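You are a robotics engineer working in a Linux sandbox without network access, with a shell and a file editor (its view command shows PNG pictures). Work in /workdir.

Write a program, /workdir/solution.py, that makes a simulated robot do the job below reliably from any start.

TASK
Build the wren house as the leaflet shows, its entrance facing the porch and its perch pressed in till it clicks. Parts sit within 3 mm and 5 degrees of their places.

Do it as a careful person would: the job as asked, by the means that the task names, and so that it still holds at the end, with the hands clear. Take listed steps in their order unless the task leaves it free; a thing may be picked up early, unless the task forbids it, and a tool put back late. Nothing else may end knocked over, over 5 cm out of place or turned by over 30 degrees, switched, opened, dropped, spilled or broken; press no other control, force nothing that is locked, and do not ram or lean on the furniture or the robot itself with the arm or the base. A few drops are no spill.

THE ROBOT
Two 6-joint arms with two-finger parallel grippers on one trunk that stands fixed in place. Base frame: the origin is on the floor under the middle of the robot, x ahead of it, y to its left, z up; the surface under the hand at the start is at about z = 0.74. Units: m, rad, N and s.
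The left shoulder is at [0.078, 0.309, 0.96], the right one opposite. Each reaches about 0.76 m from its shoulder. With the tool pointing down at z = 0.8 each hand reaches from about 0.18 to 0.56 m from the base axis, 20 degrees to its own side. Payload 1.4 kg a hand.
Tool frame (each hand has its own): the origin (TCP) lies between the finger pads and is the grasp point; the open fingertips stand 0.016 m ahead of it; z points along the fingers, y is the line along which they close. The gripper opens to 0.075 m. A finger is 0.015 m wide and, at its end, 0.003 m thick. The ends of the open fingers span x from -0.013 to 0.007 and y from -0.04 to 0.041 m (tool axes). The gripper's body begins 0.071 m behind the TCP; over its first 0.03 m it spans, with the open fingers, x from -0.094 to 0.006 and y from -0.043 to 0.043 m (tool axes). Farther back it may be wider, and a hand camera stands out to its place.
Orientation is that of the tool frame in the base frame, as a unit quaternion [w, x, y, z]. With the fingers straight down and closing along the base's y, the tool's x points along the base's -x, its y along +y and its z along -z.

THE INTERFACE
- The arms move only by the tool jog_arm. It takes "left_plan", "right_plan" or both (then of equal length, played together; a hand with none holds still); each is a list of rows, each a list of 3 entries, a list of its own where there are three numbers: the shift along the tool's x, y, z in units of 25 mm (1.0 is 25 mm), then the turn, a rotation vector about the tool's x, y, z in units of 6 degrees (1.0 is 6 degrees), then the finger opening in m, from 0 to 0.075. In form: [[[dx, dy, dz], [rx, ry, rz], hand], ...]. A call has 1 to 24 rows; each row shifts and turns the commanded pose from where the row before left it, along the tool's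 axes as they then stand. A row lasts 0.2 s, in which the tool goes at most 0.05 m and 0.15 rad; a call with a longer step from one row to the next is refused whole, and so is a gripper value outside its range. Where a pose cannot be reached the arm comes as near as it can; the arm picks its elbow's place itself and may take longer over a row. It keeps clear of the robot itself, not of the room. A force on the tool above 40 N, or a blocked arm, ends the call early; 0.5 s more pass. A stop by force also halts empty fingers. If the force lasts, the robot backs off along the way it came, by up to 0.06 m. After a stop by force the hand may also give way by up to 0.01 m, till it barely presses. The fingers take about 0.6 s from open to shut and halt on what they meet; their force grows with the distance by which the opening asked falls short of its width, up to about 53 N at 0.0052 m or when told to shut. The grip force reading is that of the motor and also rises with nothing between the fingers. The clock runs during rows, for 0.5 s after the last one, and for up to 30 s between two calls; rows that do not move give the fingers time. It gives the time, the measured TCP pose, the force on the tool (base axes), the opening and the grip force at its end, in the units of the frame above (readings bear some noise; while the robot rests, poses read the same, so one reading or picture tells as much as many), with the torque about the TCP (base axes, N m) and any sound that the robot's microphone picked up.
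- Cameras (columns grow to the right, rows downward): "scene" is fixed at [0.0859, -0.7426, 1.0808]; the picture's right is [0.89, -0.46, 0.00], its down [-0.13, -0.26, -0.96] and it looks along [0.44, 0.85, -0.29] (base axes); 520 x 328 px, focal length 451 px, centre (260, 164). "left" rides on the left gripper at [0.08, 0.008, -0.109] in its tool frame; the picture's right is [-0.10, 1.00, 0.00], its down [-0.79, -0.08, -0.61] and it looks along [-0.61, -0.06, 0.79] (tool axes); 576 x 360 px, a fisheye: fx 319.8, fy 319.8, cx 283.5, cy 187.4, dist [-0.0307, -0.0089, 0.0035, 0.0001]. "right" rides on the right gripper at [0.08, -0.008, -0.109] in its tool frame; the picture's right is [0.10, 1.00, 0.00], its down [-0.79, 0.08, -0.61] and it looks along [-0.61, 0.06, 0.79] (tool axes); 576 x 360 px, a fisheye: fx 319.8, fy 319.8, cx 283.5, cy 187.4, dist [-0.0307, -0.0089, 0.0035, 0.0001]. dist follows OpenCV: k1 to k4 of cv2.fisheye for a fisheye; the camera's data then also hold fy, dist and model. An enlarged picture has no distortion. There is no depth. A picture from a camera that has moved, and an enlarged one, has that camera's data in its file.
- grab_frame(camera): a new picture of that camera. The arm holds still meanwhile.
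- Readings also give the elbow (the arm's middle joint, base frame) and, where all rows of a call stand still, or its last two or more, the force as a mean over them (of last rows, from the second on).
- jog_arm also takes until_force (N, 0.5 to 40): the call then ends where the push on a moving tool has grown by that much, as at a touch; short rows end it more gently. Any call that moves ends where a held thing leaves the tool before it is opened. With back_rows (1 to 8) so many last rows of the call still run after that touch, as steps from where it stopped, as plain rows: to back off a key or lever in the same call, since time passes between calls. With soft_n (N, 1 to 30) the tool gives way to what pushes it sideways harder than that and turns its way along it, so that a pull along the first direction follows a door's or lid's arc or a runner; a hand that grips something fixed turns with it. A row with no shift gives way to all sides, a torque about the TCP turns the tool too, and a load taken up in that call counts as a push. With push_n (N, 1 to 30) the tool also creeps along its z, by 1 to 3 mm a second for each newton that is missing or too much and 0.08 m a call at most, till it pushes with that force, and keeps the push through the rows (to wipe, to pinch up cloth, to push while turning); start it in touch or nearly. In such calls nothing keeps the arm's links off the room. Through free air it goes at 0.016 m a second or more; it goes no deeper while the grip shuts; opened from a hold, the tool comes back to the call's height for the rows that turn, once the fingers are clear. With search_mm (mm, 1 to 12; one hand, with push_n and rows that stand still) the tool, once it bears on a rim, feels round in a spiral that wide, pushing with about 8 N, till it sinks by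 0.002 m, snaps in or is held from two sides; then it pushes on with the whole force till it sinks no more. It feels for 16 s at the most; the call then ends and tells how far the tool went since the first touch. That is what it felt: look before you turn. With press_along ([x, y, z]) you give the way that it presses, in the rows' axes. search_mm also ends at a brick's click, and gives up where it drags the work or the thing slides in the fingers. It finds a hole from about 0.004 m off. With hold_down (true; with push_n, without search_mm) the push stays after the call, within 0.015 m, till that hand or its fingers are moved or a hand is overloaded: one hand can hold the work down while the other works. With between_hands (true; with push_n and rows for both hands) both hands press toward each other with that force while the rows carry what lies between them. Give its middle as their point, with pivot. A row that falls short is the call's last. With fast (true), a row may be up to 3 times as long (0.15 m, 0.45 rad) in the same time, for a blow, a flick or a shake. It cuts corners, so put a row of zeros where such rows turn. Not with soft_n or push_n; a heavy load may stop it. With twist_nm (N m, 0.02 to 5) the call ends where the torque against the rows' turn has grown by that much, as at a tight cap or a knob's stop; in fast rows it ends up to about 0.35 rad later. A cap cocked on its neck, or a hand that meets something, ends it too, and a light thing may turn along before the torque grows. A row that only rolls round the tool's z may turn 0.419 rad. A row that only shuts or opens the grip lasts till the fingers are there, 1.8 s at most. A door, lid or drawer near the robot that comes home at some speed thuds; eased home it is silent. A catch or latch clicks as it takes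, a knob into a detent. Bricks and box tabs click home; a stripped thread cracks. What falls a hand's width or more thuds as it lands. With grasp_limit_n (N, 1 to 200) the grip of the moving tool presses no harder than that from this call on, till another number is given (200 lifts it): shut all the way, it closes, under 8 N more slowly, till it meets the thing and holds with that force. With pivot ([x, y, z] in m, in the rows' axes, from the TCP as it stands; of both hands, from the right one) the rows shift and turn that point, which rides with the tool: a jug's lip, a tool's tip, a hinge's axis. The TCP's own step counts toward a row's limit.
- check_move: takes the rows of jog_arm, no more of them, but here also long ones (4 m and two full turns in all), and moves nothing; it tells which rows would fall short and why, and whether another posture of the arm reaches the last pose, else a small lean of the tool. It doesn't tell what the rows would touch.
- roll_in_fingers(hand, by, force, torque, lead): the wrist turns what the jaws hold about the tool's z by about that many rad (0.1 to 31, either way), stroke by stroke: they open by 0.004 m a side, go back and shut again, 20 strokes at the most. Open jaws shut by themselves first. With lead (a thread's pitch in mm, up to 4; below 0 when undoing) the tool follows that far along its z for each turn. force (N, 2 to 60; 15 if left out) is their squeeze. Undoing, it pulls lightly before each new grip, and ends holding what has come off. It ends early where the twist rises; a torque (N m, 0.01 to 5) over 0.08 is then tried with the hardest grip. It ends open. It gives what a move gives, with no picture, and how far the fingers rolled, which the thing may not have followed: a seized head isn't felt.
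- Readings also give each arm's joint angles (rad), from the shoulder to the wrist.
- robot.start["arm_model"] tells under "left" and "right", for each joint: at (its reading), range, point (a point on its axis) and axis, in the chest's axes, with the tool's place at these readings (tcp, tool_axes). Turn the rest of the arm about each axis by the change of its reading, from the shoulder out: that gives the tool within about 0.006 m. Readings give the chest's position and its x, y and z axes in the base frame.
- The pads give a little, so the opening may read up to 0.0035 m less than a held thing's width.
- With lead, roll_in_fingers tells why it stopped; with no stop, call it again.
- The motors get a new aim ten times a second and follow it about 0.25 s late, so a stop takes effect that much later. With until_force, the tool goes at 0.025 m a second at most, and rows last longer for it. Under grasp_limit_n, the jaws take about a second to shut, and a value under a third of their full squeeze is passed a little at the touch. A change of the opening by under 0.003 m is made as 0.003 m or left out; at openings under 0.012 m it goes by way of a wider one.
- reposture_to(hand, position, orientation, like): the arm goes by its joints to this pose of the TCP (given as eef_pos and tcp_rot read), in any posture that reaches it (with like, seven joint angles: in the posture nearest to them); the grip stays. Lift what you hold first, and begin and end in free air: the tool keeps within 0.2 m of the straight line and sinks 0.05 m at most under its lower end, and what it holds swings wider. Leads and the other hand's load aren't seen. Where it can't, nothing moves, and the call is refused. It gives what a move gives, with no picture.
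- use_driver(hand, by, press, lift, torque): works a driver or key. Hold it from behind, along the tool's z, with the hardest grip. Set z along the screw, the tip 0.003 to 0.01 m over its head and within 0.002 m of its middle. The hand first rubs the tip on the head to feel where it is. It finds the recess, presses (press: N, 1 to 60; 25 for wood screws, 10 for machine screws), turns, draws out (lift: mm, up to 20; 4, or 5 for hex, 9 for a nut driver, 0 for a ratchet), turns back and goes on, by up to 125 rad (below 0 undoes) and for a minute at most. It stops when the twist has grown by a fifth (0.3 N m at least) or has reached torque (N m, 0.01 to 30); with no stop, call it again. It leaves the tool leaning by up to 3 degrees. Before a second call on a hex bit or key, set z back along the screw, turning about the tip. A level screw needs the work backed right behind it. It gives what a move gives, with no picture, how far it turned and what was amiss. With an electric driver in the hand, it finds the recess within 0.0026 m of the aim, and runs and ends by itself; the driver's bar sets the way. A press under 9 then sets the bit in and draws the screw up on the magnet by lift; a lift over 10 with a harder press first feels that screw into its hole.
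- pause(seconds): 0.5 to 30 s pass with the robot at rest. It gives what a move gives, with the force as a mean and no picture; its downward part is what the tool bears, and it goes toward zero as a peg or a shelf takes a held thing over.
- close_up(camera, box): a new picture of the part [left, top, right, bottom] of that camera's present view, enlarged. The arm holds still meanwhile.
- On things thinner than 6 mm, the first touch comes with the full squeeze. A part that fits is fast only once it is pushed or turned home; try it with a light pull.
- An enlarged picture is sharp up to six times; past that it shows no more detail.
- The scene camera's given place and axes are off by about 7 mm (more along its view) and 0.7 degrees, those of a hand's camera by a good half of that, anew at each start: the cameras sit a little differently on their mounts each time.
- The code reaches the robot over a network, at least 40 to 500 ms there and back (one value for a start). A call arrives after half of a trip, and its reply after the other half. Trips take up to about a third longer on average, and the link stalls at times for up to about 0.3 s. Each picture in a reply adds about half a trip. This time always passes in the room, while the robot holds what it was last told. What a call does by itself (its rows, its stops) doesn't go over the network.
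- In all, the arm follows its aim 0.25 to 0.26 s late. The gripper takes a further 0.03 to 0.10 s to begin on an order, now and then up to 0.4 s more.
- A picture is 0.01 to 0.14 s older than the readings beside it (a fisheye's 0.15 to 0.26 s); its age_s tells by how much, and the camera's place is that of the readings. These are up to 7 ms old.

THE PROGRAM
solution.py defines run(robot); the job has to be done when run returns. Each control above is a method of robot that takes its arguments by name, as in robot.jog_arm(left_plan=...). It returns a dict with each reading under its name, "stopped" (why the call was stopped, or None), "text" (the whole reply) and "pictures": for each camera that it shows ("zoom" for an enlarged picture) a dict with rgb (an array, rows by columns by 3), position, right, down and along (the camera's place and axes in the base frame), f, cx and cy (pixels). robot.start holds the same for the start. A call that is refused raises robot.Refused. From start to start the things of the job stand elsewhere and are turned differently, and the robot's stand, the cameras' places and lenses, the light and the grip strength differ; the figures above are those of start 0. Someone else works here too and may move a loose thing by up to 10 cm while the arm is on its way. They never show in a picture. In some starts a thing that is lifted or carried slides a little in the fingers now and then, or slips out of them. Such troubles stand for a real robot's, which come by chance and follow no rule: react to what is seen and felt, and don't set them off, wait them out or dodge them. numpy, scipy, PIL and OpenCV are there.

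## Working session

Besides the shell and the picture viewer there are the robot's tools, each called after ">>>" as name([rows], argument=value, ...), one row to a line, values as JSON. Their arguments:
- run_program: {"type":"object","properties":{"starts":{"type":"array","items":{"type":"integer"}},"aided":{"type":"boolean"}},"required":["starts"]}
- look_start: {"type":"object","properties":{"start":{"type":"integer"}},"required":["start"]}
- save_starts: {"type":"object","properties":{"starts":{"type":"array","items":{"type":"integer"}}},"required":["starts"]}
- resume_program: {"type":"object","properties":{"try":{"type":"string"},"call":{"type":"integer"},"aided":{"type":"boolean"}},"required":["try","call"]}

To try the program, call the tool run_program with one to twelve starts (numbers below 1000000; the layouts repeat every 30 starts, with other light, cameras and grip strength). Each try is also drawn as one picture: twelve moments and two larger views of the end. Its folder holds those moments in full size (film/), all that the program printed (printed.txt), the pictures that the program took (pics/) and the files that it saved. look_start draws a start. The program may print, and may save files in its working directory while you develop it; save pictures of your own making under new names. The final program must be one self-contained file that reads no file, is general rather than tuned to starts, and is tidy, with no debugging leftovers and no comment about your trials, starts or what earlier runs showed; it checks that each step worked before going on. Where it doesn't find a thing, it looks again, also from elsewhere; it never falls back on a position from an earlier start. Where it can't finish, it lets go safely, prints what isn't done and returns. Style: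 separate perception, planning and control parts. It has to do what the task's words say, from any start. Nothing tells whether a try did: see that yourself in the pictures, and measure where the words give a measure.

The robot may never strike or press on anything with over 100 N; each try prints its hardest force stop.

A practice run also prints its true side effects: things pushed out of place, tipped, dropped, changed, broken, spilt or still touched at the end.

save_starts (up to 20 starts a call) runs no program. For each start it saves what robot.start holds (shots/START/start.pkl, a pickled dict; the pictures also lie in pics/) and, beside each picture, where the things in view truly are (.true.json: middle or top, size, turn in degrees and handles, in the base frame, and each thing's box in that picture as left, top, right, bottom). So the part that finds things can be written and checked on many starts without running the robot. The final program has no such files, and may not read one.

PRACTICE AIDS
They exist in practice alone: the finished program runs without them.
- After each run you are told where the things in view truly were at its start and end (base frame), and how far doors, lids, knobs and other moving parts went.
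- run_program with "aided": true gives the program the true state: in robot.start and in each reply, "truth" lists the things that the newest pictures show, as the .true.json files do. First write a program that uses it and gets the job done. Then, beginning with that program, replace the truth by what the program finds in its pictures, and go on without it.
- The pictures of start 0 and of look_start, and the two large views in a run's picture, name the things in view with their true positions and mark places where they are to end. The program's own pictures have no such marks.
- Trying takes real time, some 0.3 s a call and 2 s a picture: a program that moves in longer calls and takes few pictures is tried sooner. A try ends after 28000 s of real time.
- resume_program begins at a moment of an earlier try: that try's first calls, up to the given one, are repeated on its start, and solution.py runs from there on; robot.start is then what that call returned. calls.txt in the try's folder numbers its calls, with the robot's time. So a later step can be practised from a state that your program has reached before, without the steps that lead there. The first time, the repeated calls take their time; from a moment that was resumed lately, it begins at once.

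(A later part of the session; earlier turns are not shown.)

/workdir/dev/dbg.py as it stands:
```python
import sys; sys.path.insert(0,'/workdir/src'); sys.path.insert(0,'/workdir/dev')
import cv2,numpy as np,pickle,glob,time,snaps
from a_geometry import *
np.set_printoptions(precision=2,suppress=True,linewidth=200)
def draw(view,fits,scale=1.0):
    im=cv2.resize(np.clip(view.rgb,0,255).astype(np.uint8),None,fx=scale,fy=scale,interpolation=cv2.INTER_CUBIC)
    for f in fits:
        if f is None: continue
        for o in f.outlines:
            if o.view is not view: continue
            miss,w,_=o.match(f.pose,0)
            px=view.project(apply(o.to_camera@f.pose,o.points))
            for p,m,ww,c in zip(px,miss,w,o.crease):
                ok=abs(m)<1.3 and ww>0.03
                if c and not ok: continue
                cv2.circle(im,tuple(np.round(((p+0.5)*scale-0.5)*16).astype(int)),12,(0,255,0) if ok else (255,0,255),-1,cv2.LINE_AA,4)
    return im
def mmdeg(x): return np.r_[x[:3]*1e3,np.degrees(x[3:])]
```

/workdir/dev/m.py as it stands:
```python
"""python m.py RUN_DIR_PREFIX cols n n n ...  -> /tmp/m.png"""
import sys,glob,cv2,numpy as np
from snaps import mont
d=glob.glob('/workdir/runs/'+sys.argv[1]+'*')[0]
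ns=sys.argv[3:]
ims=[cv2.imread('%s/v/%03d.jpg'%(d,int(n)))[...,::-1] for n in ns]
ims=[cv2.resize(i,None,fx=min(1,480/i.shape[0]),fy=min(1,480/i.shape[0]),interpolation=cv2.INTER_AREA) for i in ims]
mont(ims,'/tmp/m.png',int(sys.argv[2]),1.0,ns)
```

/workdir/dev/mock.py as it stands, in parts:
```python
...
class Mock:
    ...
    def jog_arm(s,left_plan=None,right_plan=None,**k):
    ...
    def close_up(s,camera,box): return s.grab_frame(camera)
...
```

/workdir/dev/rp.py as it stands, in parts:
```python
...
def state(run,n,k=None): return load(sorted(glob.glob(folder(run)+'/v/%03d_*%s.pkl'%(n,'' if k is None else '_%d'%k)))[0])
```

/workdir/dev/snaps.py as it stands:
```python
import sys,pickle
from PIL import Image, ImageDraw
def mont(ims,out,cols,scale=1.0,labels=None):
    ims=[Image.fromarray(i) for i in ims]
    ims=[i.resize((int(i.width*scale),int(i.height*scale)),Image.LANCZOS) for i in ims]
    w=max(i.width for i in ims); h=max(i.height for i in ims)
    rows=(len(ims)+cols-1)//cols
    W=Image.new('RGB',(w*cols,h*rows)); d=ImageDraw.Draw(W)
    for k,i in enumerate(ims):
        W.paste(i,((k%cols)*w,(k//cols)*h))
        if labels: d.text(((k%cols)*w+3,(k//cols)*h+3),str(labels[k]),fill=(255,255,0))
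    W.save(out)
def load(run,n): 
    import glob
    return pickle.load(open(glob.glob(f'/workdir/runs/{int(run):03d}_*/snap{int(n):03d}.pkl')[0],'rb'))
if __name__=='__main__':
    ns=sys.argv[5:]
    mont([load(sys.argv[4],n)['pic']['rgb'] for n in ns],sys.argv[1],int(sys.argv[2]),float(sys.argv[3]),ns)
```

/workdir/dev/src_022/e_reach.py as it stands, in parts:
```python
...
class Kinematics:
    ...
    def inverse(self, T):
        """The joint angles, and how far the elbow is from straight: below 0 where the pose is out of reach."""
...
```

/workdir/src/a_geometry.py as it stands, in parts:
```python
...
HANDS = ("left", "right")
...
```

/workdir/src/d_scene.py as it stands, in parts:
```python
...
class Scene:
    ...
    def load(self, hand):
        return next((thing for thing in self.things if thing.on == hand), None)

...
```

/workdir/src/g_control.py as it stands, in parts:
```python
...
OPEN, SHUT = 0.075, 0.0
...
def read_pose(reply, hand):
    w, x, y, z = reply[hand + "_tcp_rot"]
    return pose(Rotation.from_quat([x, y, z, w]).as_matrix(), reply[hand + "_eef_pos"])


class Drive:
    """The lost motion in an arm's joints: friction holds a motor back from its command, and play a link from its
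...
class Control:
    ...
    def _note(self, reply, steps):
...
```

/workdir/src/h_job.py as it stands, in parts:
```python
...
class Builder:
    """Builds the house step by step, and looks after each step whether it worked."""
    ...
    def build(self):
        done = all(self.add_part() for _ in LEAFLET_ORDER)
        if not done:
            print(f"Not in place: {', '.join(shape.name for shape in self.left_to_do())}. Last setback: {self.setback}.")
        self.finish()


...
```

View /tmp/m.png

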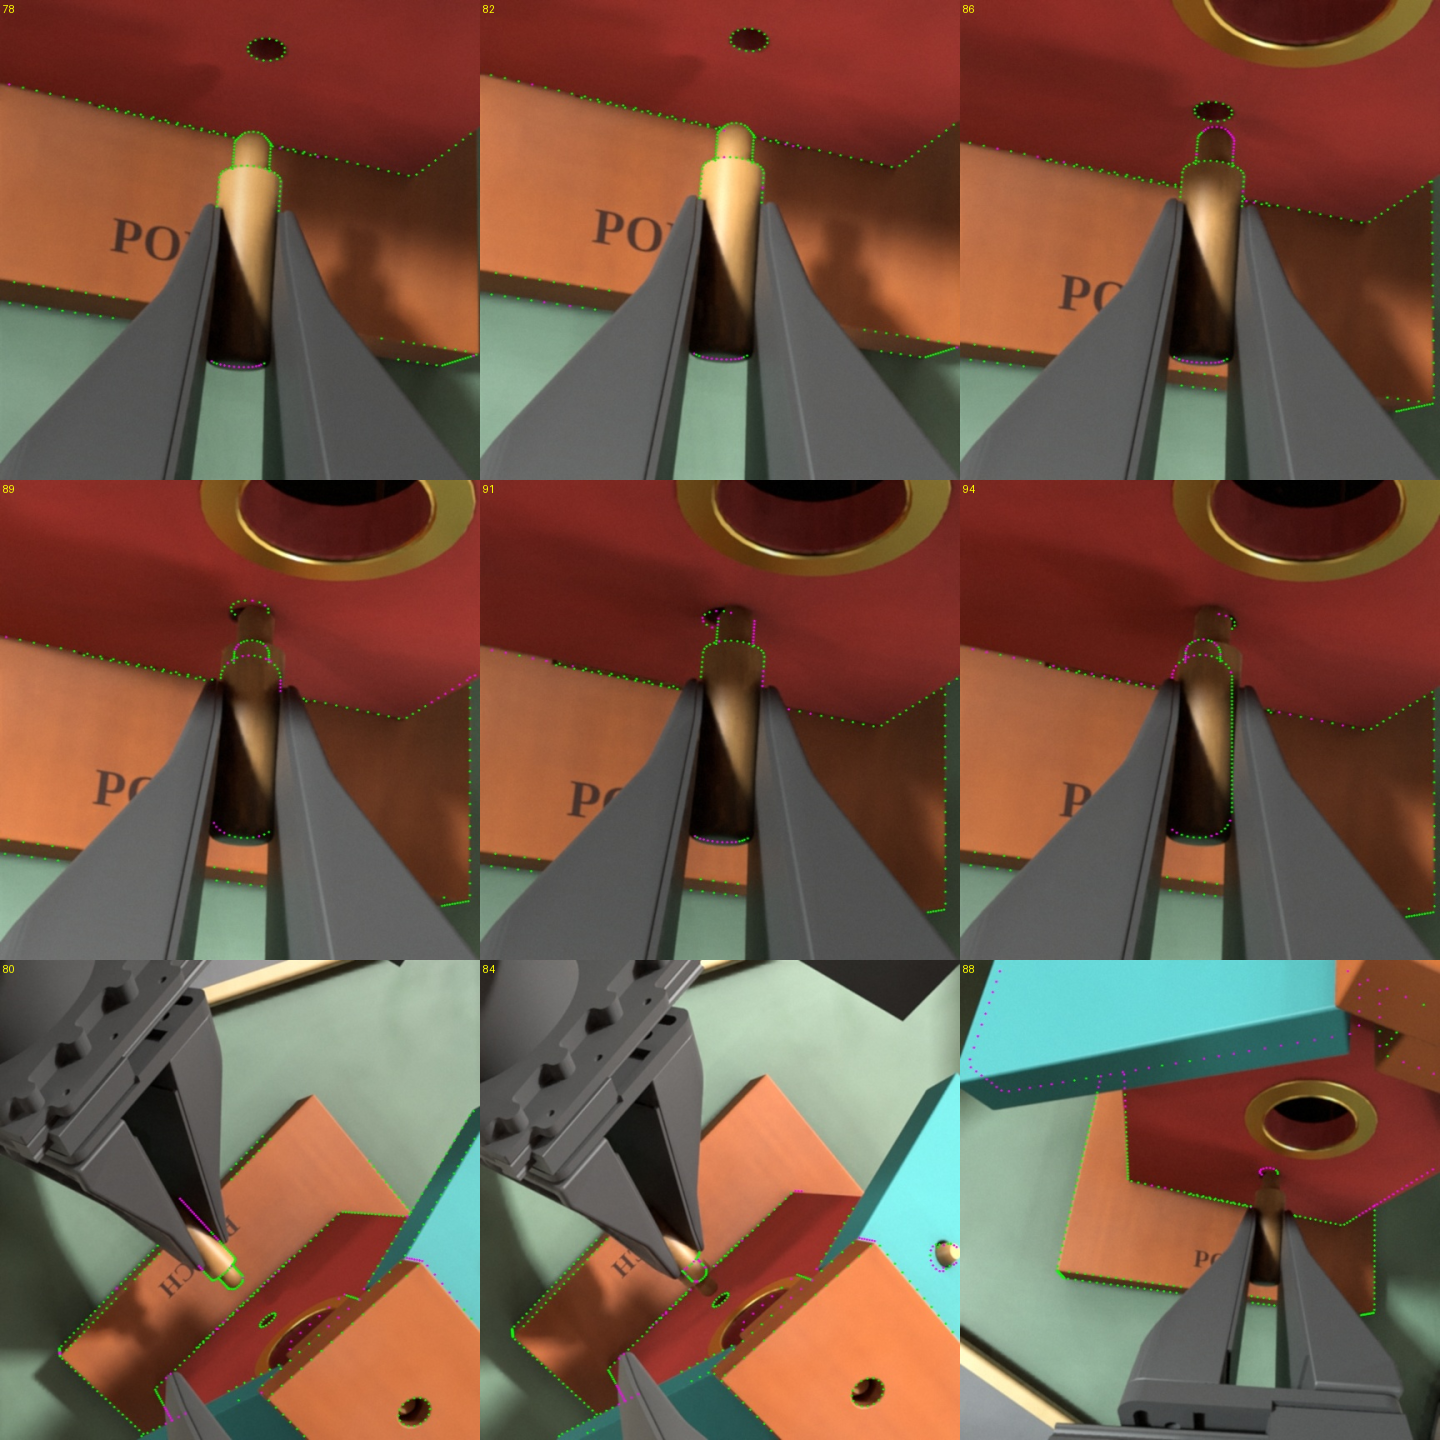

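```bash
cd /workdir; grep -rl "search_mm" --include=*.py --include=*.txt --include=*.md . 2>/dev/null | head; ls dev | tr '\n' ' '; for s in 128 134 135; do echo == $s; awk '/PRESS/{f=1} f' runs/024_start$s/log.txt | grep -v "floor ok" | cut -c1-150 | head -48; done
```

```text
./runs/018_start73/solution.py
KEEP __pycache__ allplan.sh an1.py an2.py an3.py an4.py calib.py calib2.py dbg.py draw.py ed.py exp1.py explore.py fing.py fing2.py hooks.py kerr.py kerr2.py kin.py layouts.pkl m.py mock.py mock2.py parts0.py plot.py rp.py s.py shapes.py snaps.py src_022 study.py t1.py t_guard.py t_k.py t_lag.py t_p2.py t_perch.py t_plan.py t_stock.py t_survey.py t_survey2.py t_survey3.py t_x.py vis.py == 128
 367.2 #279 PRESS  
         v094r sight perch ok 0.98/79 [-0.   0.   0.1  0.   0.3 -0. ] s0
       l p[304.7 -23.6 943.4] lag[-0.4 -1.6 -0.   0.1 -0.1 -0.2] F[-1.2  1.6 -0.6] gap 0.0   
       l p[330.8  72.4 802.3] lag[ 1.4 -0.4  1.  -0.1  0.1 -0.1] F[0.5 0.6 1.4] gap 0.0   
       l p[336.9  51.7 800.6] lag[ 0.4  0.4  1.  -0.1  0.1  0.2] F[-0.1 -0.6  0.9] gap 0.0   
       l p[338.5  49.4 801. ] lag[-0.5  0.3  0.6 -0.1  0.2  0.3] F[-0.5  0.6  1.3] gap 0.0   
         v097r sight perch ok 1.00/78 [-0.   0.   0.   0.   0.2  0. ] s0
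       r p[ 376.7 -107.6  806.7] lag[-0.9  0.9 -0.2 -0.2  0.   0.1] F[-1.  -0.7  1.1] gap 10.7   
       r p[ 375.7 -106.6  806.6] lag[ 0.2  0.2  0.6  0.1  0.1 -0.2] F[ 0.3  0.8 -1.3] gap 10.7   
       r p[ 375.5 -104.7  806.8] lag[-0.7  0.5 -0.3 -0.3  0.  -0.1] F[ 1.  -1.4 -0.8] gap 10.7   
       l p[340.   47.9 803.1] lag[-1.  -2.6  1.   0.5 -0.3  0.3] F[-2.5  9.6 -0.5] gap 0.0   
       r p[ 373.5 -102.7  807.5] lag[ 2.6 -1.2  0.8  0.3  0.1 -0.3] F[  3.2 -11.8   0.8] gap 10.7   
         v099r sight perch ok 1.00/74 [-0.   0.   0.1  0.   0.   0. ] s0
   => depth 0.4 of 9 offsets [-8.6  0.8  0. ]
       l p[338.3  48.5 800.9] lag[ 1.5  2.4 -0.2 -0.6  0.3 -0.7] F[ 0.2  0.1 -1.7] gap 0.0   
       r p[ 375.7 -103.3  807.4] lag[-1.6  2.9 -1.3 -0.1 -0.6 -0.1] F[-0.7  0.3 -0. ] gap 10.7   
       r p[ 374.7 -104.9  807.1] lag[ 1.7  0.6  1.3 -0.3  0.4 -0.1] F[-1.5  0.3  0.1] gap 10.7   
       l p[337.2  50.4 801.7] lag[ 0.8 -1.   2.   0.2 -0.1  0.1] F[-0.4  0.1 -0.7] gap 0.0   
       l p[340.2  49.3 802.9] lag[-1.8 -1.8  0.4  0.5 -0.2  0.5] F[-0.5  1.  -0.4] gap 0.0   
         v102r sight perch ok 0.99/72 [-0.   0.   0.   0.   0.1  0. ] s0
       r p[ 375.6 -107.8  807.4] lag[-0.3  0.8 -1.  -0.1  0.4 -0.1] F[ 0.1 -0.3 -1.2] gap 10.7   
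       r p[ 374.7 -107.6  807.3] lag[-0.  -0.1 -0.7 -0.1  0.1  0. ] F[ 2.5 -1.  -1.2] gap 10.7   
       r p[ 373.3 -104.8  806.4] lag[-0.4 -1.  -0.2  0.3 -0.1  0.1] F[ 1.6 -0.9 -1.1] gap 10.7   
       l p[341.3  48.  804. ] lag[-0.8 -1.5  1.1  0.   0.1  0.5] F[-3.3 10.5 -0.4] gap 0.0   
       r p[ 372.  -103.5  806.5] lag[ 1.4 -0.8  0.7 -0.   0.3 -0.2] F[  2.7 -11.9   1.4] gap 10.7   
         v104r sight perch ok 0.99/71 [-0.   0.   0.   0.   0.1  0. ] s0
   => depth 0.4 of 9 offsets [-8.6  2.4 -0.2]
       l p[340.3  48.3 802.9] lag[ 0.9  1.3 -0.2 -0.3  0.2 -0.3] F[ 0.4  0.2 -0.4] gap 0.0   
       r p[ 374.6 -103.2  806.7] lag[-0.9  3.5 -0.5 -0.3 -0.4 -0.4] F[-1.1 -0.   0.2] gap 10.7   
       r p[ 373.3 -106.7  806.9] lag[ 1.2 -1.1  0.5  0.2  0.2  0.4] F[0.1 0.2 0.4] gap 10.7   
       l p[336.1  51.4 802.2] lag[ 1.2 -1.   0.5  0.1 -0.1 -0.4] F[ 0.3 -0.2 -0.1] gap 0.0   
       l p[339.3  48.9 802. ] lag[-1.3 -0.9  0.8  0.2  0.   0.1] F[-0.8  0.   0.4] gap 0.0   
         v107r sight perch ok 0.97/76 [-0.  -0.  -0.   0.   0.2 -0. ] s0
       r p[ 375.  -108.4  807.5] lag[-0.7  0.9 -0.4  0.   0.1  0.1] F[-1.2 -0.2 -0.7] gap 10.7   
       r p[ 373.4 -108.2  807.6] lag[ 0.1 -0.5 -0.4 -0.4 -0.1 -0.2] F[ 1.1  0.2 -1.6] gap 10.7   
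       r p[ 374.4 -104.8  807.5] lag[-0.3  1.2 -0.  -0.1  0.1 -0.3] F[-0.3 -1.3  1.1] gap 10.7   
       l p[338.9  47.2 801.9] lag[ 1.  -0.4  1.4  0.1  0.1  0.6] F[-2.8 10.6  0.2] gap 0.0   
       r p[ 373.  -103.2  808. ] lag[ 2.  -0.8  0.7  0.3  0.3  0.1] F[  2.7 -11.4   0.3] gap 10.7   
         v109r sight perch ok 0.93/71 [ 0.  -0.   0.   0.  -0.1 -0. ] s0
   => depth 0.4 of 9 offsets [-8.6  1.3  0.9]
       l p[337.3  47.8 800.6] lag[ 1.4  1.5 -0.5 -0.3  0.1 -0.4] F[ 0.1  0.1 -1.3] gap 0.0   
       r p[ 373.4 -103.4  806.6] lag[-1.2  1.4  0.1 -0.1 -0.4 -0.1] F[-0.5 -0.4  0.7] gap 10.7   
       r p[ 373.4 -107.3  807. ] lag[ 0.9 -0.9  0.   0.3 -0.2  0.1] F[-0.9  0.4  0.4] gap 10.7   
       l p[337.4  51.5 802. ] lag[ 0.4 -0.9  1.1  0.1  0.1  0.3] F[ 0.  -0.2 -1.7] gap 0.0   
       l p[338.2  49.4 802.2] lag[ 0.  -0.9  0.2  0.4 -0.  -0.4] F[-0.5  0.9  1.1] gap 0.0   
         v112r sight perch ok 0.94/74 [-0.  0.  0.  0.  0. -0.] s0
       r p[ 377.9 -107.9  805.3] lag[-1.5  1.2 -0.1 -0.2  0.3 -0.1] F[0.3 0.8 0.5] gap 10.7   
       r p[ 375.8 -107.2  806. ] lag[ 0.1 -0.4 -0.2  0.2  0.1  0.2] F[ 0.6 -0.5 -1.7] gap 10.7   
== 134
 422.0 #257 PRESS  
       l p[440.1  69.1 943.7] lag[ 0.9 -1.7 -0.7 -0.1  0.1 -0. ] F[-1.6  0.8 -0.3] gap 0.0   
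       l p[324.3 175.3 799.4] lag[ 0.6  1.9  1.   0.  -0.3 -0.1] F[ 0.3 -0.3  0.6] gap 0.0   
       l p[339.7 159.9 801.3] lag[ 1.1 -0.3  0.1  0.1  0.6 -0.4] F[-0.7  0.2  1.2] gap 0.0   
       l p[340.4 158.4 801. ] lag[ 1.9  0.6 -0.7  0.1  0.4 -0.6] F[-0.9  2.4  1.5] gap 0.0   
       r p[447.1  39.1 806.5] lag[ 0.3 -0.3 -0.5 -0.1 -0.1  0.2] F[-1.4 -0.5  0. ] gap 10.6   
       r p[446.5  41.3 805.8] lag[-1.2  0.4  0.1 -0.1 -0.1  0. ] F[ 0.2 -0.1  0.1] gap 10.6   
       l p[343.3 158.2 800.3] lag[-2.6  0.   1.1 -0.4 -0.4  0.1] F[-9.6  7.5 -1.1] gap 0.0   
       r p[441.8  44.  805. ] lag[ 4.6 -1.6  2.4  0.5  0.6  0. ] F[ 7.2 -7.7  0.5] gap 10.6   
   => depth 1.0 of 9 offsets [-8.   0.6 -0.9]
       l p[341.7 157.4 801.1] lag[ 1.8 -0.8 -0.1  0.3 -0.2  0.3] F[-0.7  1.5  0.6] gap 0.0   
       r p[444.8  43.3 804.5] lag[-2.8  1.1 -0.2 -0.3 -0.6 -0.2] F[-1.  -0.3  0.1] gap 10.6   
       r p[444.5  40.1 804.9] lag[ 0.8 -1.3  1.2  0.2 -0.  -0.1] F[ 0.2  0.9 -1.1] gap 10.6   
       l p[344.7 160.4 801.7] lag[-2.  -0.5 -0.2 -0.5 -0.3 -0.4] F[-0.9  0.1 -1.2] gap 0.0   
       l p[343.7 157.8 801. ] lag[ 1.   0.5 -0.5 -0.1  0.6 -0.5] F[-2.1  2.7  1.7] gap 0.0   
       r p[446.3  37.8 805.7] lag[-0.3 -0.7 -0.  -0.1  0.4  0.1] F[ 2.1  0.9 -0.3] gap 10.6   
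       r p[444.9  39.6 807. ] lag[-0.5  0.2 -1.3 -0.1 -0.1 -0.1] F[ 2.4 -0.4 -1.1] gap 10.6   
       l p[345.2 157.4 802. ] lag[-1.5 -1.2  0.4  0.3 -0.1  0.4] F[-9.4  7.7 -1. ] gap 0.0   
       r p[442.   42.2 807.4] lag[3.7 0.  1.5 0.1 0.2 0.2] F[ 6.2 -8.6 -1. ] gap 10.6   
   => depth 0.7 of 9 offsets [-8.3 -1.1  1.6]
       l p[343.7 157.  802.1] lag[ 1.5  0.  -0.2  0.2  0.1 -0.2] F[-0.7  1.3  0.5] gap 0.0   
       r p[445.   42.5 808.3] lag[-1.8  1.7 -0.2 -0.1 -0.6 -0.2] F[-0.8 -1.   0.6] gap 10.6   
       r p[445.3  39.6 807.2] lag[ 1.9  0.6  0.  -0.3  0.1  0.3] F[-0.3  0.   1.4] gap 10.6   
       l p[345.  158.9 801. ] lag[-0.8  0.2  0.3 -0.2 -0.1 -0.6] F[-1.3  0.6 -0.5] gap 0.0   
       l p[345.4 156.8 800.4] lag[ 0.8  0.9 -0.1 -0.2  0.  -0.4] F[-2.2  2.2  1.4] gap 0.0   
       r p[446.2  37.3 807. ] lag[ 0.2  0.8 -0.  -0.1  0.3 -0.5] F[-0.6  0.   0.1] gap 10.6   
       r p[444.6  36.1 804.5] lag[-0.1 -2.1  1.1  0.2  0.1  0. ] F[-0.5  0.  -1.6] gap 10.6   
       r p[444.6  36.1 806. ] lag[ 0.5 -1.4  0.   0.2  0.1  0. ] F[ 1.9  0.3 -1.3] gap 10.6   
       r p[446.6  36.9 807. ] lag[-0.3  0.8 -0.3 -0.1 -0.   0.1] F[1.3 0.8 0. ] gap 10.6   
       r p[445.1  37.5 805.8] lag[-2.  -0.4 -0.4 -0.1 -0.4  0.1] F[ 3.8 -1.6  0.4] gap 10.6   
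       l p[348.3 156.7 800. ] lag[-3.1 -0.4  1.  -0.1  0.   0.4] F[-11.2   9.5  -0.6] gap 0.0   
       r p[442.5  39.9 806. ] lag[ 3.3 -0.   1.4  0.1  0.  -0.2] F[ 9.5 -9.6 -0.3] gap 10.6   
   => depth 0.7 of 9 offsets [-8.3  1.1  0.2]
       l p[347.  156.6 800.2] lag[ 1.3 -0.  -0.4  0.1 -0.1  0.3] F[-0.1  0.9 -0.4] gap 0.0   
       r p[444.9  38.6 805.4] lag[-2.4  0.  -0.3  0.2 -0.7 -0.2] F[ 0.2 -0.8 -0.1] gap 10.6   
       r p[446.   37.6 806. ] lag[ 1.8 -0.3  0.9  0.1  0.3 -0.2] F[-1.2 -1.2 -0.1] gap 10.6   
       l p[349.7 158.5 801.9] lag[-1.2 -0.9 -0.1 -0.4 -0.1 -0.4] F[-1.5  1.   0.9] gap 0.0   
       l p[349.3 157.  801.2] lag[ 0.7  0.4 -1.2 -0.   0.2 -0.1] F[-3.2  3.1  1.3] gap 0.0   
       r p[447.2  37.  806.5] lag[ 1.6 -0.5 -0.5 -0.1  0.5  0.3] F[ 3.2  0.3 -1.5] gap 10.6   
       r p[448.1  36.6 806. ] lag[ 0.7 -0.3 -0.3 -0.   0.2 -0. ] F[-1.  -0.7  1.1] gap 10.6   
       r p[448.5  36.9 804.6] lag[-0.1 -0.6  0.9 -0.2  0.1  0.3] F[-2.5 -0.6  0.1] gap 10.6   
       r p[449.7  36.3 806.3] lag[-0.6  0.6 -0.8  0.3 -0.3 -0.2] F[-2.8 -0.7 -0.6] gap 10.6   
       r p[447.1  38.  804.8] lag[-1.  -0.7  0.1  0.1 -0.3 -0.1] F[ 1.9  0.  -0.6] gap 10.6   
       l p[354.2 156.5 802.6] lag[-4.1 -1.8  1.2  0.3 -0.3  1.1] F[-8.3  7.9  0.8] gap 0.0   
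       r p[442.1  41.5 806.1] lag[ 6.  -0.4  1.2  0.2  1.1  0.2] F[ 7.8 -7.6 -1.3] gap 10.6   
   => depth 8.2 of 9 offsets [-0.8 -0.3 -1.2]
       l p[356.  155.8 803.2] lag[-1.5 -1.   1.   0.  -0.2  0. ] F[-12.5  13.6  -0.6] gap 0.0   heard: snap
       r p[438.4  42.6 804.2] lag[ 2.8 -1.7  1.5  0.2  0.4  0.3] F[ 12.9 -12.9  -0.1] gap 10.6   heard: snap
== 135
 395.2 #272 PRESS  
       l p[459.6  68.7 945.6] lag[-0.2 -0.9  1.5  0.3 -0.   0.1] F[-1.2  0.8 -0.4] gap 0.0   
       l p[420.6 232.7 799.5] lag[-104.2    6.1  -15.2  -11.6    2.    30.5] F[-0.1  0.9 -0.4] gap 0.0   
       l p[329.1 177.6 801.7] lag[ 0.8 -1.9  2.4 -0.3  0.1 -0.2] F[0.1 0.2 0.8] gap 0.0   
       l p[344.8 165.2 799.4] lag[-0.5  0.5  0.2  0.3 -0.1 -0. ] F[-1.2 -0.1  1.3] gap 0.0   
       l p[344.6 162.9 798.7] lag[ 1.5  1.5 -0.1 -0.2  0.4 -0.9] F[-1.9  0.6 -1.4] gap 0.0   
         v094r sight floor FAIL 1.00/33  
       r p[452.4  41.2 804.8] lag[-0.8 -0.4 -0.3 -0.2  0.   0. ] F[0.6 1.  0. ] gap 10.8   
       r p[451.2  43.8 805.6] lag[-1.1  0.9 -0.6  0.1 -0.   0.1] F[ 2.   1.5 -0.6] gap 10.8   
       l p[351.4 163.2 800.4] lag[-6.3 -2.4  1.2  0.  -1.3  1.5] F[-6.7  5.9 -1.4] gap 0.0   
       r p[443.1  48.1 805.9] lag[ 8.3 -2.1  3.4  0.6  1.1  0.2] F[ 4.6 -5.9 -0.8] gap 10.8   
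   => depth 8.5 of 9 offsets [-0.5 -0.6  1.4]
       l p[354.9 163.7 800.7] lag[-3.4 -0.5  0.6 -0.  -0.4  0.7] F[-11.8  10.6   0. ] gap 0.0   heard: snap
       r p[440.2  49.4 806.6] lag[ 2.4 -1.3  0.6  0.5  0.6  0.4] F[ 11.2 -11.2  -1.4] gap 10.8   heard: snap
       l p[348.3 163.1 798.2] lag[ 6.5  2.9 -0.9 -0.4  0.5 -1.3] F[-0.3  0.   0.2] gap 0.0   
       r p[448.3  45.4 805.7] lag[-8.3  1.9 -3.7 -0.3 -1.5 -0.3] F[-1.7  0.3 -0.9] gap 10.8   
 417.5 #293 WITHDRAW left
       l p[339.5 191.6 809.6] lag[-1.9 -0.4  0.2 -0.   0.1 -0.1] F[ 0.9 -0.4 -1.2] gap 0.0   
 418.9 #294 RELEASE perch
       r p[449.5  45.7 805.7] lag[-0.8  0.9  0.1 -0.3 -0.2 -0.2] F[ 0.3  0.7 -0.6] gap 24.6   
 419.9 #295 WITHDRAW right
       r p[452.3  20.4 836.5] lag[ 0.9  0.5  0.2 -0.1 -0.1 -0.5] F[-0.1 -0.3 -0.9] gap 24.6   
   => placed perch [-8.8 -2.6 -1.2  0.5 -0.2  1.5]
 421.6 #296 FINISH 
 421.6 #296 WITHDRAW left
 421.6 #296 WITHDRAW right
       l p[ 243.1  411.  1006.3] lag[ 1.9  0.9 -1.3 -0.  -0.   0.1] F[ 0.3 -0.5  0. ] gap 0.0   
       r p[ 246.2 -410.5 1003.6] lag[-1.  -1.3  1.3 -0.3  0.5 -0. ] F[ 0.6 -0.6 -1. ] gap 24.6   
errors {'left': array([-0.8,  0.3, -0.6,  0.9, -1.7, -6.2,  0. ,  0.1,  0. ,  0.7,  0.5,  0. ]), 'right': array([-0.3,  0.1,  0. ,  0.2, -1. ,  1.3,  
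```

```bash
cd /workdir; grep -n -B3 -A10 "search_mm" runs/018_start73/solution.py | head -60; ls runs/018_start73; tail -30 runs/018_start73/printed.txt | cut -c1-400; tail -30 runs/018_start73/log.txt | cut -c1-400; sed -n 276,292p runs/024_start128/calls.txt | cut -c1-150; cat dev/rp.py
```

```text
6-    p0=np.array(s['left_eef_pos'])
7-    down=(R.T@[0,0,-1]).tolist()
8-    print(list(s.keys()))
9:    r=robot.jog_arm(left_plan=[[[0,0,0],[0,0,0],0.0]]*2,push_n=8,search_mm=4,press_along=down)
10-    print(r['text'][-700:])
11-    print('moved in tool', R.T@(np.array(r['left_eef_pos'])-p0)*1e3, 'base',(np.array(r['left_eef_pos'])-p0)*1e3, r['time']-s['time'])
12-    robot.grab_frame(camera='left')
13-    robot.close_up(camera='scene',box=[130,130,290,250])
calls.txt
film
film.png
pics
printed.txt
solution.py
['stopped', 'text', 'time', 'left_eef_pos', 'left_tcp_rot', 'left_force', 'left_torque', 'left_finger_gap', 'left_gripper_force', 'left_joint angles', 'left_elbow', 'right_eef_pos', 'right_tcp_rot', 'right_force', 'right_torque', 'right_finger_gap', 'right_gripper_force', 'right_joint angles', 'right_elbow', "left joints allow a turn about the tool's z of", 'chest position', 'chest axes', 'stopped
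e: 53.6
left_joint angles: [0.569, 0.377, 0.0, 1.868, 0.682, 1.438, -0.452]
left_elbow: [0.1593, 0.2371, 1.2049]
right_eef_pos: [0.2648, -0.4135, 1.0022]
right_tcp_rot: [0.043, -0.032, 0.998, -0.019]
right_force: [0.8, -0.5, 0.2]
right_mean force: [0.04, 0.06, -0.01]
right_torque: [0.0, 0.0, 0.04]
right_finger_gap: 0.075
right_gripper_force: 0.0
right_joint angles: [-0.419, -0.084, 0.0, 1.806, 1.323, 1.569, -0.483]
right_elbow: [0.0581, -0.2989, 1.223]
left joints allow a turn about the tool's z of: [1.571, -2.618]
the left tool went since the first touch: [0.0002, -0.0006, -0.0001]
chest position: [-0.0002, -0.0, 0.9599]
chest axes: [[1.0, 0.0, 0.0001], [0.0, 1.0, 0.0], [-0.0001, 0.0, 1.0]]
moved in tool [-0.13124155  0.66560186  0.63225772] base [ 0.7  0.1 -0.6] 17.200000000000017
276 365.8 s close_up
277 365.9 s close_up
278 367.2 s jog_arm
279 367.3 s close_up
280 367.4 s close_up
281 367.6 s close_up
282 367.8 s close_up
283 369.1 s jog_arm
284 376.8 s jog_arm
285 376.9 s grab_frame
286 378.2 s jog_arm
287 379.3 s jog_arm
288 379.4 s close_up
289 379.5 s close_up
290 380.6 s jog_arm
291 381.6 s jog_arm
292 382.7 s jog_arm
"""Replays saved views and scene states."""
from dbg import *
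import json,os
from h_job import *
def folder(run): return glob.glob('/workdir/runs/'+run+'*')[0]
def picture(d,n):
    f=[f for f in sorted(glob.glob(d+'/pics/*.png'),key=lambda f:int(os.path.basename(f).split('_')[0])) if not os.path.basename(f).startswith('000')][n-1]
    p=json.load(open(f[:-4]+'.json')); p['rgb']=cv2.imread(f)[...,::-1].copy(); return p
def restore(d,st):
    start=pickle.load(open(d+'/start.pkl','rb'))
    sc=Scene({h:Kinematics(start,h) for h in HANDS},st['mounts'],{h:View(start['pictures'][h],(0,0),h,None,0.075) for h in HANDS}); sc.errors,sc.covariance,sc.q,sc.gap=st['errors'],st['cov'],st['q'],st['gap']
    for t,(on,local,missing) in zip(sc.things,st['things']): t.on=sc.things[on] if isinstance(on,int) else on; t.local=local; t.missing=missing
    return sc
def load(f):
    d=os.path.dirname(os.path.dirname(f)); D=pickle.load(open(f,'rb')); sc=restore(d,D['state']); start=pickle.load(open(d+'/start.pkl','rb')); views=[]
    for v in D['views']:
        pic=picture(d,v['n']); cast=v.get('cast')
        if cast is None: cast=colour_cast([start['pictures'][v['hand']],pic])
        views.append(View(pic,cast,v['hand'],v['q'],v.get('gap',sc.gap[v['hand']])))
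    return sc,views,sc.things[D['thing']],D
def state(run,n,k=None): return load(sorted(glob.glob(folder(run)+'/v/%03d_*%s.pkl'%(n,'' if k is None else '_%d'%k)))[0])tail: cannot open 'runs/018_start73/log.txt' for reading: No such file or directory
```

```bash
cd /workdir/dev; python - <<'E'
from rp import *
for run,n in (('024_start128',99),('024_start152',86),('024_start134',88)):
    sc,views,th,D=state(run,n); p=sc.parts[-1]; print(run,p.on,p.local[:3,0].round(3),p.local[:3,3].round(4))
E
sed -n 250,262p ../runs/024_start152/calls.txt | tr '\n' ';'; echo; sed -n 257,275p ../runs/024_start134/calls.txt | tr '\n' ';'
```

```text
024_start128 right [0.77 0.   0.64] [ 0.01 -0.    0.02]
024_start152 right [0.61 0.   0.79] [0.01 0.   0.03]
024_start134 right [ 0.89 -0.    0.45] [0.01 0.   0.02]
250 439.4 s jog_arm;251 440.6 s jog_arm;252 441.9 s jog_arm;253 443.3 s jog_arm;254 445.1 s jog_arm;255 445.4 s close_up;256 446.0 s close_up;257 448.1 s jog_arm;258 449.8 s jog_arm;259 450.1 s grab_frame;260 451.7 s jog_arm;261 453.1 s jog_arm;262 453.4 s close_up;
257 422.2 s close_up;258 422.6 s close_up;259 422.9 s grab_frame;260 423.3 s close_up;261 425.0 s jog_arm;262 431.1 s jog_arm;263 431.3 s grab_frame;264 433.1 s jog_arm;265 434.5 s jog_arm;266 434.7 s grab_frame;267 435.1 s close_up;268 436.4 s jog_arm;269 437.7 s jog_arm;270 439.4 s jog_arm;271 439.7 s grab_frame;272 440.1 s close_up;273 442.0 s jog_arm;274 443.3 s jog_arm;275 443.5 s grab_frame;
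```

```bash
cd /workdir; cat > solution.py <<'E'
import numpy as np
def run(robot):
    s=robot.start
    r=robot.jog_arm(right_plan=[[[0,0,0],[0,0,0],0.0]]*2,push_n=20,search_mm=4,press_along=[0.77,0,0.64])
    print([l for l in r['text'].split('\n') if not l.startswith(('left_','right_','chest'))])
    for h in('left','right'): print(h,((np.array(r[h+'_eef_pos'])-s[h+'_eef_pos'])*1e3).round(1),r[h+'_force'],r['time']-s['time'])
    robot.close_up(camera='right',box=[180,80,380,280])
    r=robot.pause(seconds=1)
    for h in('left','right'): print(h,((np.array(r[h+'_eef_pos'])-s[h+'_eef_pos'])*1e3).round(1),r[h+'_force'],r['time']-s['time'])
E
```

```text
(no output)
```

>>> resume_program(try="024_start128", call=292)

```text
start 128: the program ran to its end; ended at 388 s after 3 calls; force stops 0; side effects: wren back is still touched; wren perch is still touched; picture: runs/025_start128/film.png
truly, at the start (base frame, m): wren house floor middle [0.439, 0.061, 0.749], turned -158.0 degrees; plain gable middle [0.552, 0.29, 0.828], turned -90.0 degrees; entrance gable middle [0.482, 0.29, 0.828], turned -90.0 degrees; wren house wall middle [0.407, 0.29, 0.803], turned -90.0 degrees; roof panel middle [0.48, -0.215, 0.759], turned 17.0 degrees; wren house wall middle [0.337, 0.29, 0.803], turned -90.0 degrees; roof panel middle [0.485, -0.365, 0.759], turned -96.0 degrees; ridge beam middle [0.341, -0.254, 0.758], turned -6.0 degrees; perch middle [0.376, -0.351, 0.755], turned 5.0 degrees; roof parts board middle [0.436, -0.299, 0.751], turned -96.0 degrees; slotted wall board middle [0.442, 0.29, 0.752], turned -90.0 degrees; green leaf cabochon middle [0.425, -0.356, 0.552], turned -6.0 degrees
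truly, at the end (base frame, m): wren house floor middle [0.353, -0.025, 0.749], turned 16.0 degrees; plain gable middle [0.335, 0.039, 0.821], turned -164.0 degrees; entrance gable middle [0.362, -0.056, 0.821], turned 16.0 degrees; wren house wall middle [0.397, 0.004, 0.798], turned -74.0 degrees; roof panel middle [0.397, 0.007, 0.868], turned 16.0 degrees; wren house wall middle [0.3, -0.023, 0.798], turned -74.0 degrees; roof panel middle [0.298, -0.02, 0.868], turned -164.0 degrees; ridge beam middle [0.347, -0.006, 0.892], turned 15.0 degrees; perch middle [0.366, -0.075, 0.795], turned -175.0 degrees; roof parts board middle [0.436, -0.299, 0.751], turned -96.0 degrees; slotted wall board middle [0.442, 0.29, 0.752], turned -90.0 degrees; gem board middle [0.497, -0.29, 0.539], turned -90.0 degrees; green leaf cabochon middle [0.425, -0.356, 0.552], turned -6.0 degrees; wren house leaflet middle [0.762, 0.067, 0.873], turned -104.0 degrees
['time: 386.5', "right joints allow a turn about the tool's z of: [0.349, -3.84]", 'the right tool went since the first touch: [0.0, 0.0153, 0.002]', 'heard: snap', 'stopped in row 2 (right hand): it sank and bears again, or is held from two sides; the commanded pose is now the measured one']
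left [-7.   4.8 -7.5] [0.5, 1.4, 0.5] 3.8000000000000114
right [-0.4 18.1  1. ] [-0.7, -4.0, 2.4] 3.8000000000000114
left [-7.   4.8 -7.5] [0.5, 2.2, 0.3] 5.5
right [-0.4 18.   1.1] [-0.4, -4.2, 1.6] 5.5
```

```bash
cd /workdir; sed -i 's/push_n=20/push_n=8/' solution.py; sed -n 293,296p runs/024_start128/calls.txt
```

```text
293 384.3 s jog_arm
294 384.4 s close_up
295 384.5 s close_up
296 386.2 s jog_arm
```

>>> resume_program(try="024_start128", call=293)

```text
start 128: the program ran to its end; ended at 396 s after 3 calls; force stops 0; side effects: wren back is still touched; wren perch is still touched; picture: runs/026_start128/film.png
truly, at the start (base frame, m): wren house floor middle [0.439, 0.061, 0.749], turned -158.0 degrees; plain gable middle [0.552, 0.29, 0.828], turned -90.0 degrees; entrance gable middle [0.482, 0.29, 0.828], turned -90.0 degrees; wren house wall middle [0.407, 0.29, 0.803], turned -90.0 degrees; roof panel middle [0.48, -0.215, 0.759], turned 17.0 degrees; wren house wall middle [0.337, 0.29, 0.803], turned -90.0 degrees; roof panel middle [0.485, -0.365, 0.759], turned -96.0 degrees; ridge beam middle [0.341, -0.254, 0.758], turned -6.0 degrees; perch middle [0.376, -0.351, 0.755], turned 5.0 degrees; roof parts board middle [0.436, -0.299, 0.751], turned -96.0 degrees; slotted wall board middle [0.442, 0.29, 0.752], turned -90.0 degrees; green leaf cabochon middle [0.425, -0.356, 0.552], turned -6.0 degrees
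truly, at the end (base frame, m): wren house floor middle [0.345, -0.035, 0.749], turned 10.0 degrees; plain gable middle [0.333, 0.028, 0.821], turned -170.0 degrees; entrance gable middle [0.35, -0.069, 0.821], turned 10.0 degrees; roof panel middle [0.392, -0.011, 0.868], turned 10.0 degrees; wren house wall middle [0.293, -0.029, 0.796], turned -80.0 degrees; roof panel middle [0.291, -0.03, 0.868], turned -170.0 degrees; ridge beam middle [0.341, -0.021, 0.892], turned 10.0 degrees; perch middle [0.355, -0.096, 0.793], turned -163.0 degrees; roof parts board middle [0.436, -0.299, 0.751], turned -96.0 degrees; slotted wall board middle [0.442, 0.29, 0.752], turned -90.0 degrees; gem board middle [0.497, -0.29, 0.539], turned -90.0 degrees; green leaf cabochon middle [0.425, -0.356, 0.552], turned -6.0 degrees; wren house leaflet middle [0.762, 0.067, 0.873], turned -104.0 degrees
['time: 394.1', "right joints allow a turn about the tool's z of: [0.524, -3.665]", 'the right tool went since the first touch: [-0.01, -0.0039, -0.0018]']
left [ 0.5 -1.1  1.3] [-1.0, 6.8, 0.3] 9.800000000000011
right [-9.7 -4.6 -2. ] [0.7, -5.5, -0.7] 9.800000000000011
left [ 0.6 -1.1  1.3] [-1.9, 7.3, 0.5] 11.5
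right [-9.7 -4.6 -2. ] [0.3, -6.5, -1.5] 11.5
```

```bash
cd /workdir; cat src/build.py; cat > dev/resume_part.py <<'E'


def restored(robot, run, n):
    """Dev: a Builder with the state saved before view n of a run."""
    import glob, pickle
    d = glob.glob('/workdir/runs/' + run + '*')[0]
    D = pickle.load(open(sorted(glob.glob(d + '/v/%03d_*.pkl' % n))[0], 'rb')); st = D['state']
    now, first = robot.start, pickle.load(open(d + '/start.pkl', 'rb'))
    class Proxy:
        start = first
        def __getattr__(self, k): return getattr(robot, k)
    b = Builder(Proxy()); sc, c = b.scene, b.control
    sc.errors, sc.covariance, sc.q, sc.mounts = st['errors'], st['cov'], st['q'], st['mounts']
    for t, (on, local, missing) in zip(sc.things, st['things']):
        t.on = sc.things[on] if isinstance(on, int) else on; t.local = local; t.missing = missing
    for f in sorted(glob.glob(d + '/v/*.pkl'))[::-1]:
        for v in pickle.load(open(f, 'rb'))['views']: c.casts.setdefault(v['hand'], v['cast'])
        if len(c.casts) == 2: break
    for h in HANDS:
        c.first_pictures[h] = [None] * 4; c.drives[h] = Drive(sc.arms[h].inverse(read_pose(now, h))[0])
        c.openings[h] = SHUT if sc.load(h) or now[h + '_finger_gap'] < 0.002 else min(now[h + '_finger_gap'], OPEN)
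    c._note(now, {}); b.surveys, b.sited = 1, True
    return b
E
cat > dev/mkexp.sh <<'E'
#!/bin/bash
# mkexp.sh EXPERIMENT_FILE : solution = sources + resume support + experiment + hooks
cd /workdir/src; python build.py /tmp/plain.py >/dev/null; python build.py /tmp/withdev.py dev >/dev/null
n=$(wc -l < /tmp/plain.py)
( cat /tmp/plain.py ../dev/resume_part.py $1; tail -n +$((n+1)) /tmp/withdev.py ) > ../solution.py
E
chmod +x dev/mkexp.sh; for s in 128 134 135 152; do grep -A6 -B8 "PRESS" runs/024_start$s/log.txt | grep -E "PRESS|sight" | cut -c1-70 | tr '\n' ';' | tr -s ' '; echo; done
```

```text
"""Joins the modules into one file: python build.py OUT [dev]"""
import glob, re, sys
parts=[re.sub(r'^from [a-z]_\w+ import \*\n','',open(f).read(),flags=re.M).strip('\n') for f in sorted(glob.glob('/workdir/src/[a-z]_*.py'))]
text='\n\n\n'.join(parts)+'\n'
if 'dev' in sys.argv[2:]: text+='\n\nimport sys; sys.path.insert(0,"/workdir/dev"); import hooks; run = hooks.wrap(globals())\n'
open(sys.argv[1],'w').write(text); print(text.count('\n'),'lines')
 v087l sight floor ok 0.84/421 [ 0.1 -2.6 0.6 -0.2 -0.3 -0.1]; v088l sight floor ok 0.85/143 [-0.4 0.3 -0. 0. -0. 0.3]; v089r sight floor ok 0.85/231 [ 0.4 -0. -0.1 0.1 0. -0.3]; v090r sight floor ok 1.00/120 [ 0.3 -0. -0. -0. 0. 0. ]; v090r sight perch ok 1.00/79 [ 0. 0. -0.1 0. 0.8 -0. ] ; 367.2 #279 PRESS ; v091l sight floor ok 0.83/420 [-0.1 -0.2 0.1 -0. -0.1 -0.1]; v092l sight floor ok 0.80/141 [-0.1 0. 0. 0. -0. 0. ]; v093r sight floor ok 0.86/208 [ 0.1 0.1 -0.2 -0. 0. -0. ]; v094r sight floor ok 0.95/114 [-0.1 0.3 -0.1 0. 0. 0. ]; v094r sight perch ok 0.98/79 [-0. 0. 0.1 0. 0.3 -0. ] ;
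 v085l sight floor ok 0.79/388 [ 1.1 -1.3 -0.1 -0.1 -0.1 0.1]; v086l sight floor ok 0.96/123 [ 0.1 0. -0. 0. -0. -0. ]; v086l sight perch ok 0.62/34 [ 0.2 -0.1 -0.5 -0. -0.1 0. ] ; v087r sight floor ok 0.89/153 [ 0.1 0.1 -0. -0. -0. -0. ]; v088r sight floor ok 0.98/47 [-0. -0.2 -0. -0. -0. 0. ] ; v088r sight perch ok 0.81/70 [-0.3 -0. 0. 0. 0.1 -0. ] ; 422.0 #257 PRESS ; v089l sight floor ok 0.77/364 [-0.1 -0. -0. 0. 0. 0. ]; v090l sight floor ok 0.96/123 [ 0.1 0. -0. -0. -0. 0. ]; v091r sight floor ok 0.96/173 [ 0.6 -0.2 0.7 0. -0.2 0.1]; v092r sight floor ok 1.00/26 [ 0.1 -0.1 0. 0. 0. 0.1] ;
 v084l sight floor ok 0.76/422 [ 0.9 -2.2 -0.2 -0.2 0.1 0.1]; v085l sight floor ok 0.85/161 [ 0.7 -0.1 0.1 -0. 0. -0. ]; v085l sight perch ok 0.92/72 [ 0. 0.1 0.6 0. 0.1 -0. ] ; v086r sight floor ok 0.87/253 [-0.5 -0.1 -0.1 -0. -0.1 0. ]; v087r sight floor ok 0.97/120 [-0.3 -0. 0. 0. 0. -0. ]; v087r sight perch ok 0.95/77 [ 0. 0.1 -0.1 0. -0.3 -0. ] ; 395.2 #272 PRESS ; v088l sight floor ok 0.72/390 [-0.4 -0.1 -0.1 -0. 0.1 0.1]; v089l sight floor ok 0.80/155 [ 0.7 -0. 0.1 -0. 0. -0. ]; v090r sight floor ok 0.82/173 [ 0.1 -0.2 0.8 0.1 -0.1 -0.1]; v091r sight floor ok 1.00/37 [ 0. -0.2 -0. -0. -0. -0.1] ;
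 v079l sight floor ok 0.75/472 [0.4 1.1 0.2 0.2 0.2 0.4] s15; v080l sight floor ok 0.80/242 [ 0.4 -0.1 -0. -0. 0. -0.2]; v080l sight perch ok 0.89/65 [-0.7 0.1 -0.6 -0. 0.4 0.1] ; v081r sight floor ok 0.90/246 [-0.3 0.1 -0.1 -0.1 0. -0.1]; v082r sight floor ok 0.92/101 [-0.2 -0.1 -0. -0. -0. 0.1]; v082r sight perch ok 0.85/63 [ 0.3 -0.1 0.3 -0. -0.4 -0.2] ; 422.8 #239 PRESS ; v083l sight floor ok 0.75/413 [-0.2 0.2 0. 0. 0.1 0.3]; v084l sight floor ok 0.79/213 [ 0. -0.2 -0. -0. 0. -0.1]; v084l sight perch FAIL 0.70/31 ; v085r sight floor ok 0.90/250 [ 0.3 0.8 0.5 -0. -0.1 -0.1]; v086r sight floor ok 0.96/115 [-0.1 -0.1 0. -0. -0. 0.1]; v086r sight perch ok 0.60/44 [ 0.1 0. -0.1 -0. 0. -0. ] ;
```

```bash
cd /workdir/dev; python m.py 024_start134 4 88 92 94 95 96 97 111 112; cp /tmp/m.png /tmp/m1.png; python m.py 024_start135 4 87 91 93 94 95 96 97 98; python -c "
import cv2,numpy as np
a,b=cv2.imread('/tmp/m1.png'),cv2.imread('/tmp/m.png'); w=max(a.shape[1],b.shape[1]); p=lambda i:np.pad(i,((0,0),(0,w-i.shape[1]),(0,0))); c=np.vstack([p(a),p(b)]); cv2.imwrite('/tmp/m.png',cv2.resize(c,None,fx=0.75,fy=0.75,interpolation=cv2.INTER_AREA))"
```

```text
(no output)
```

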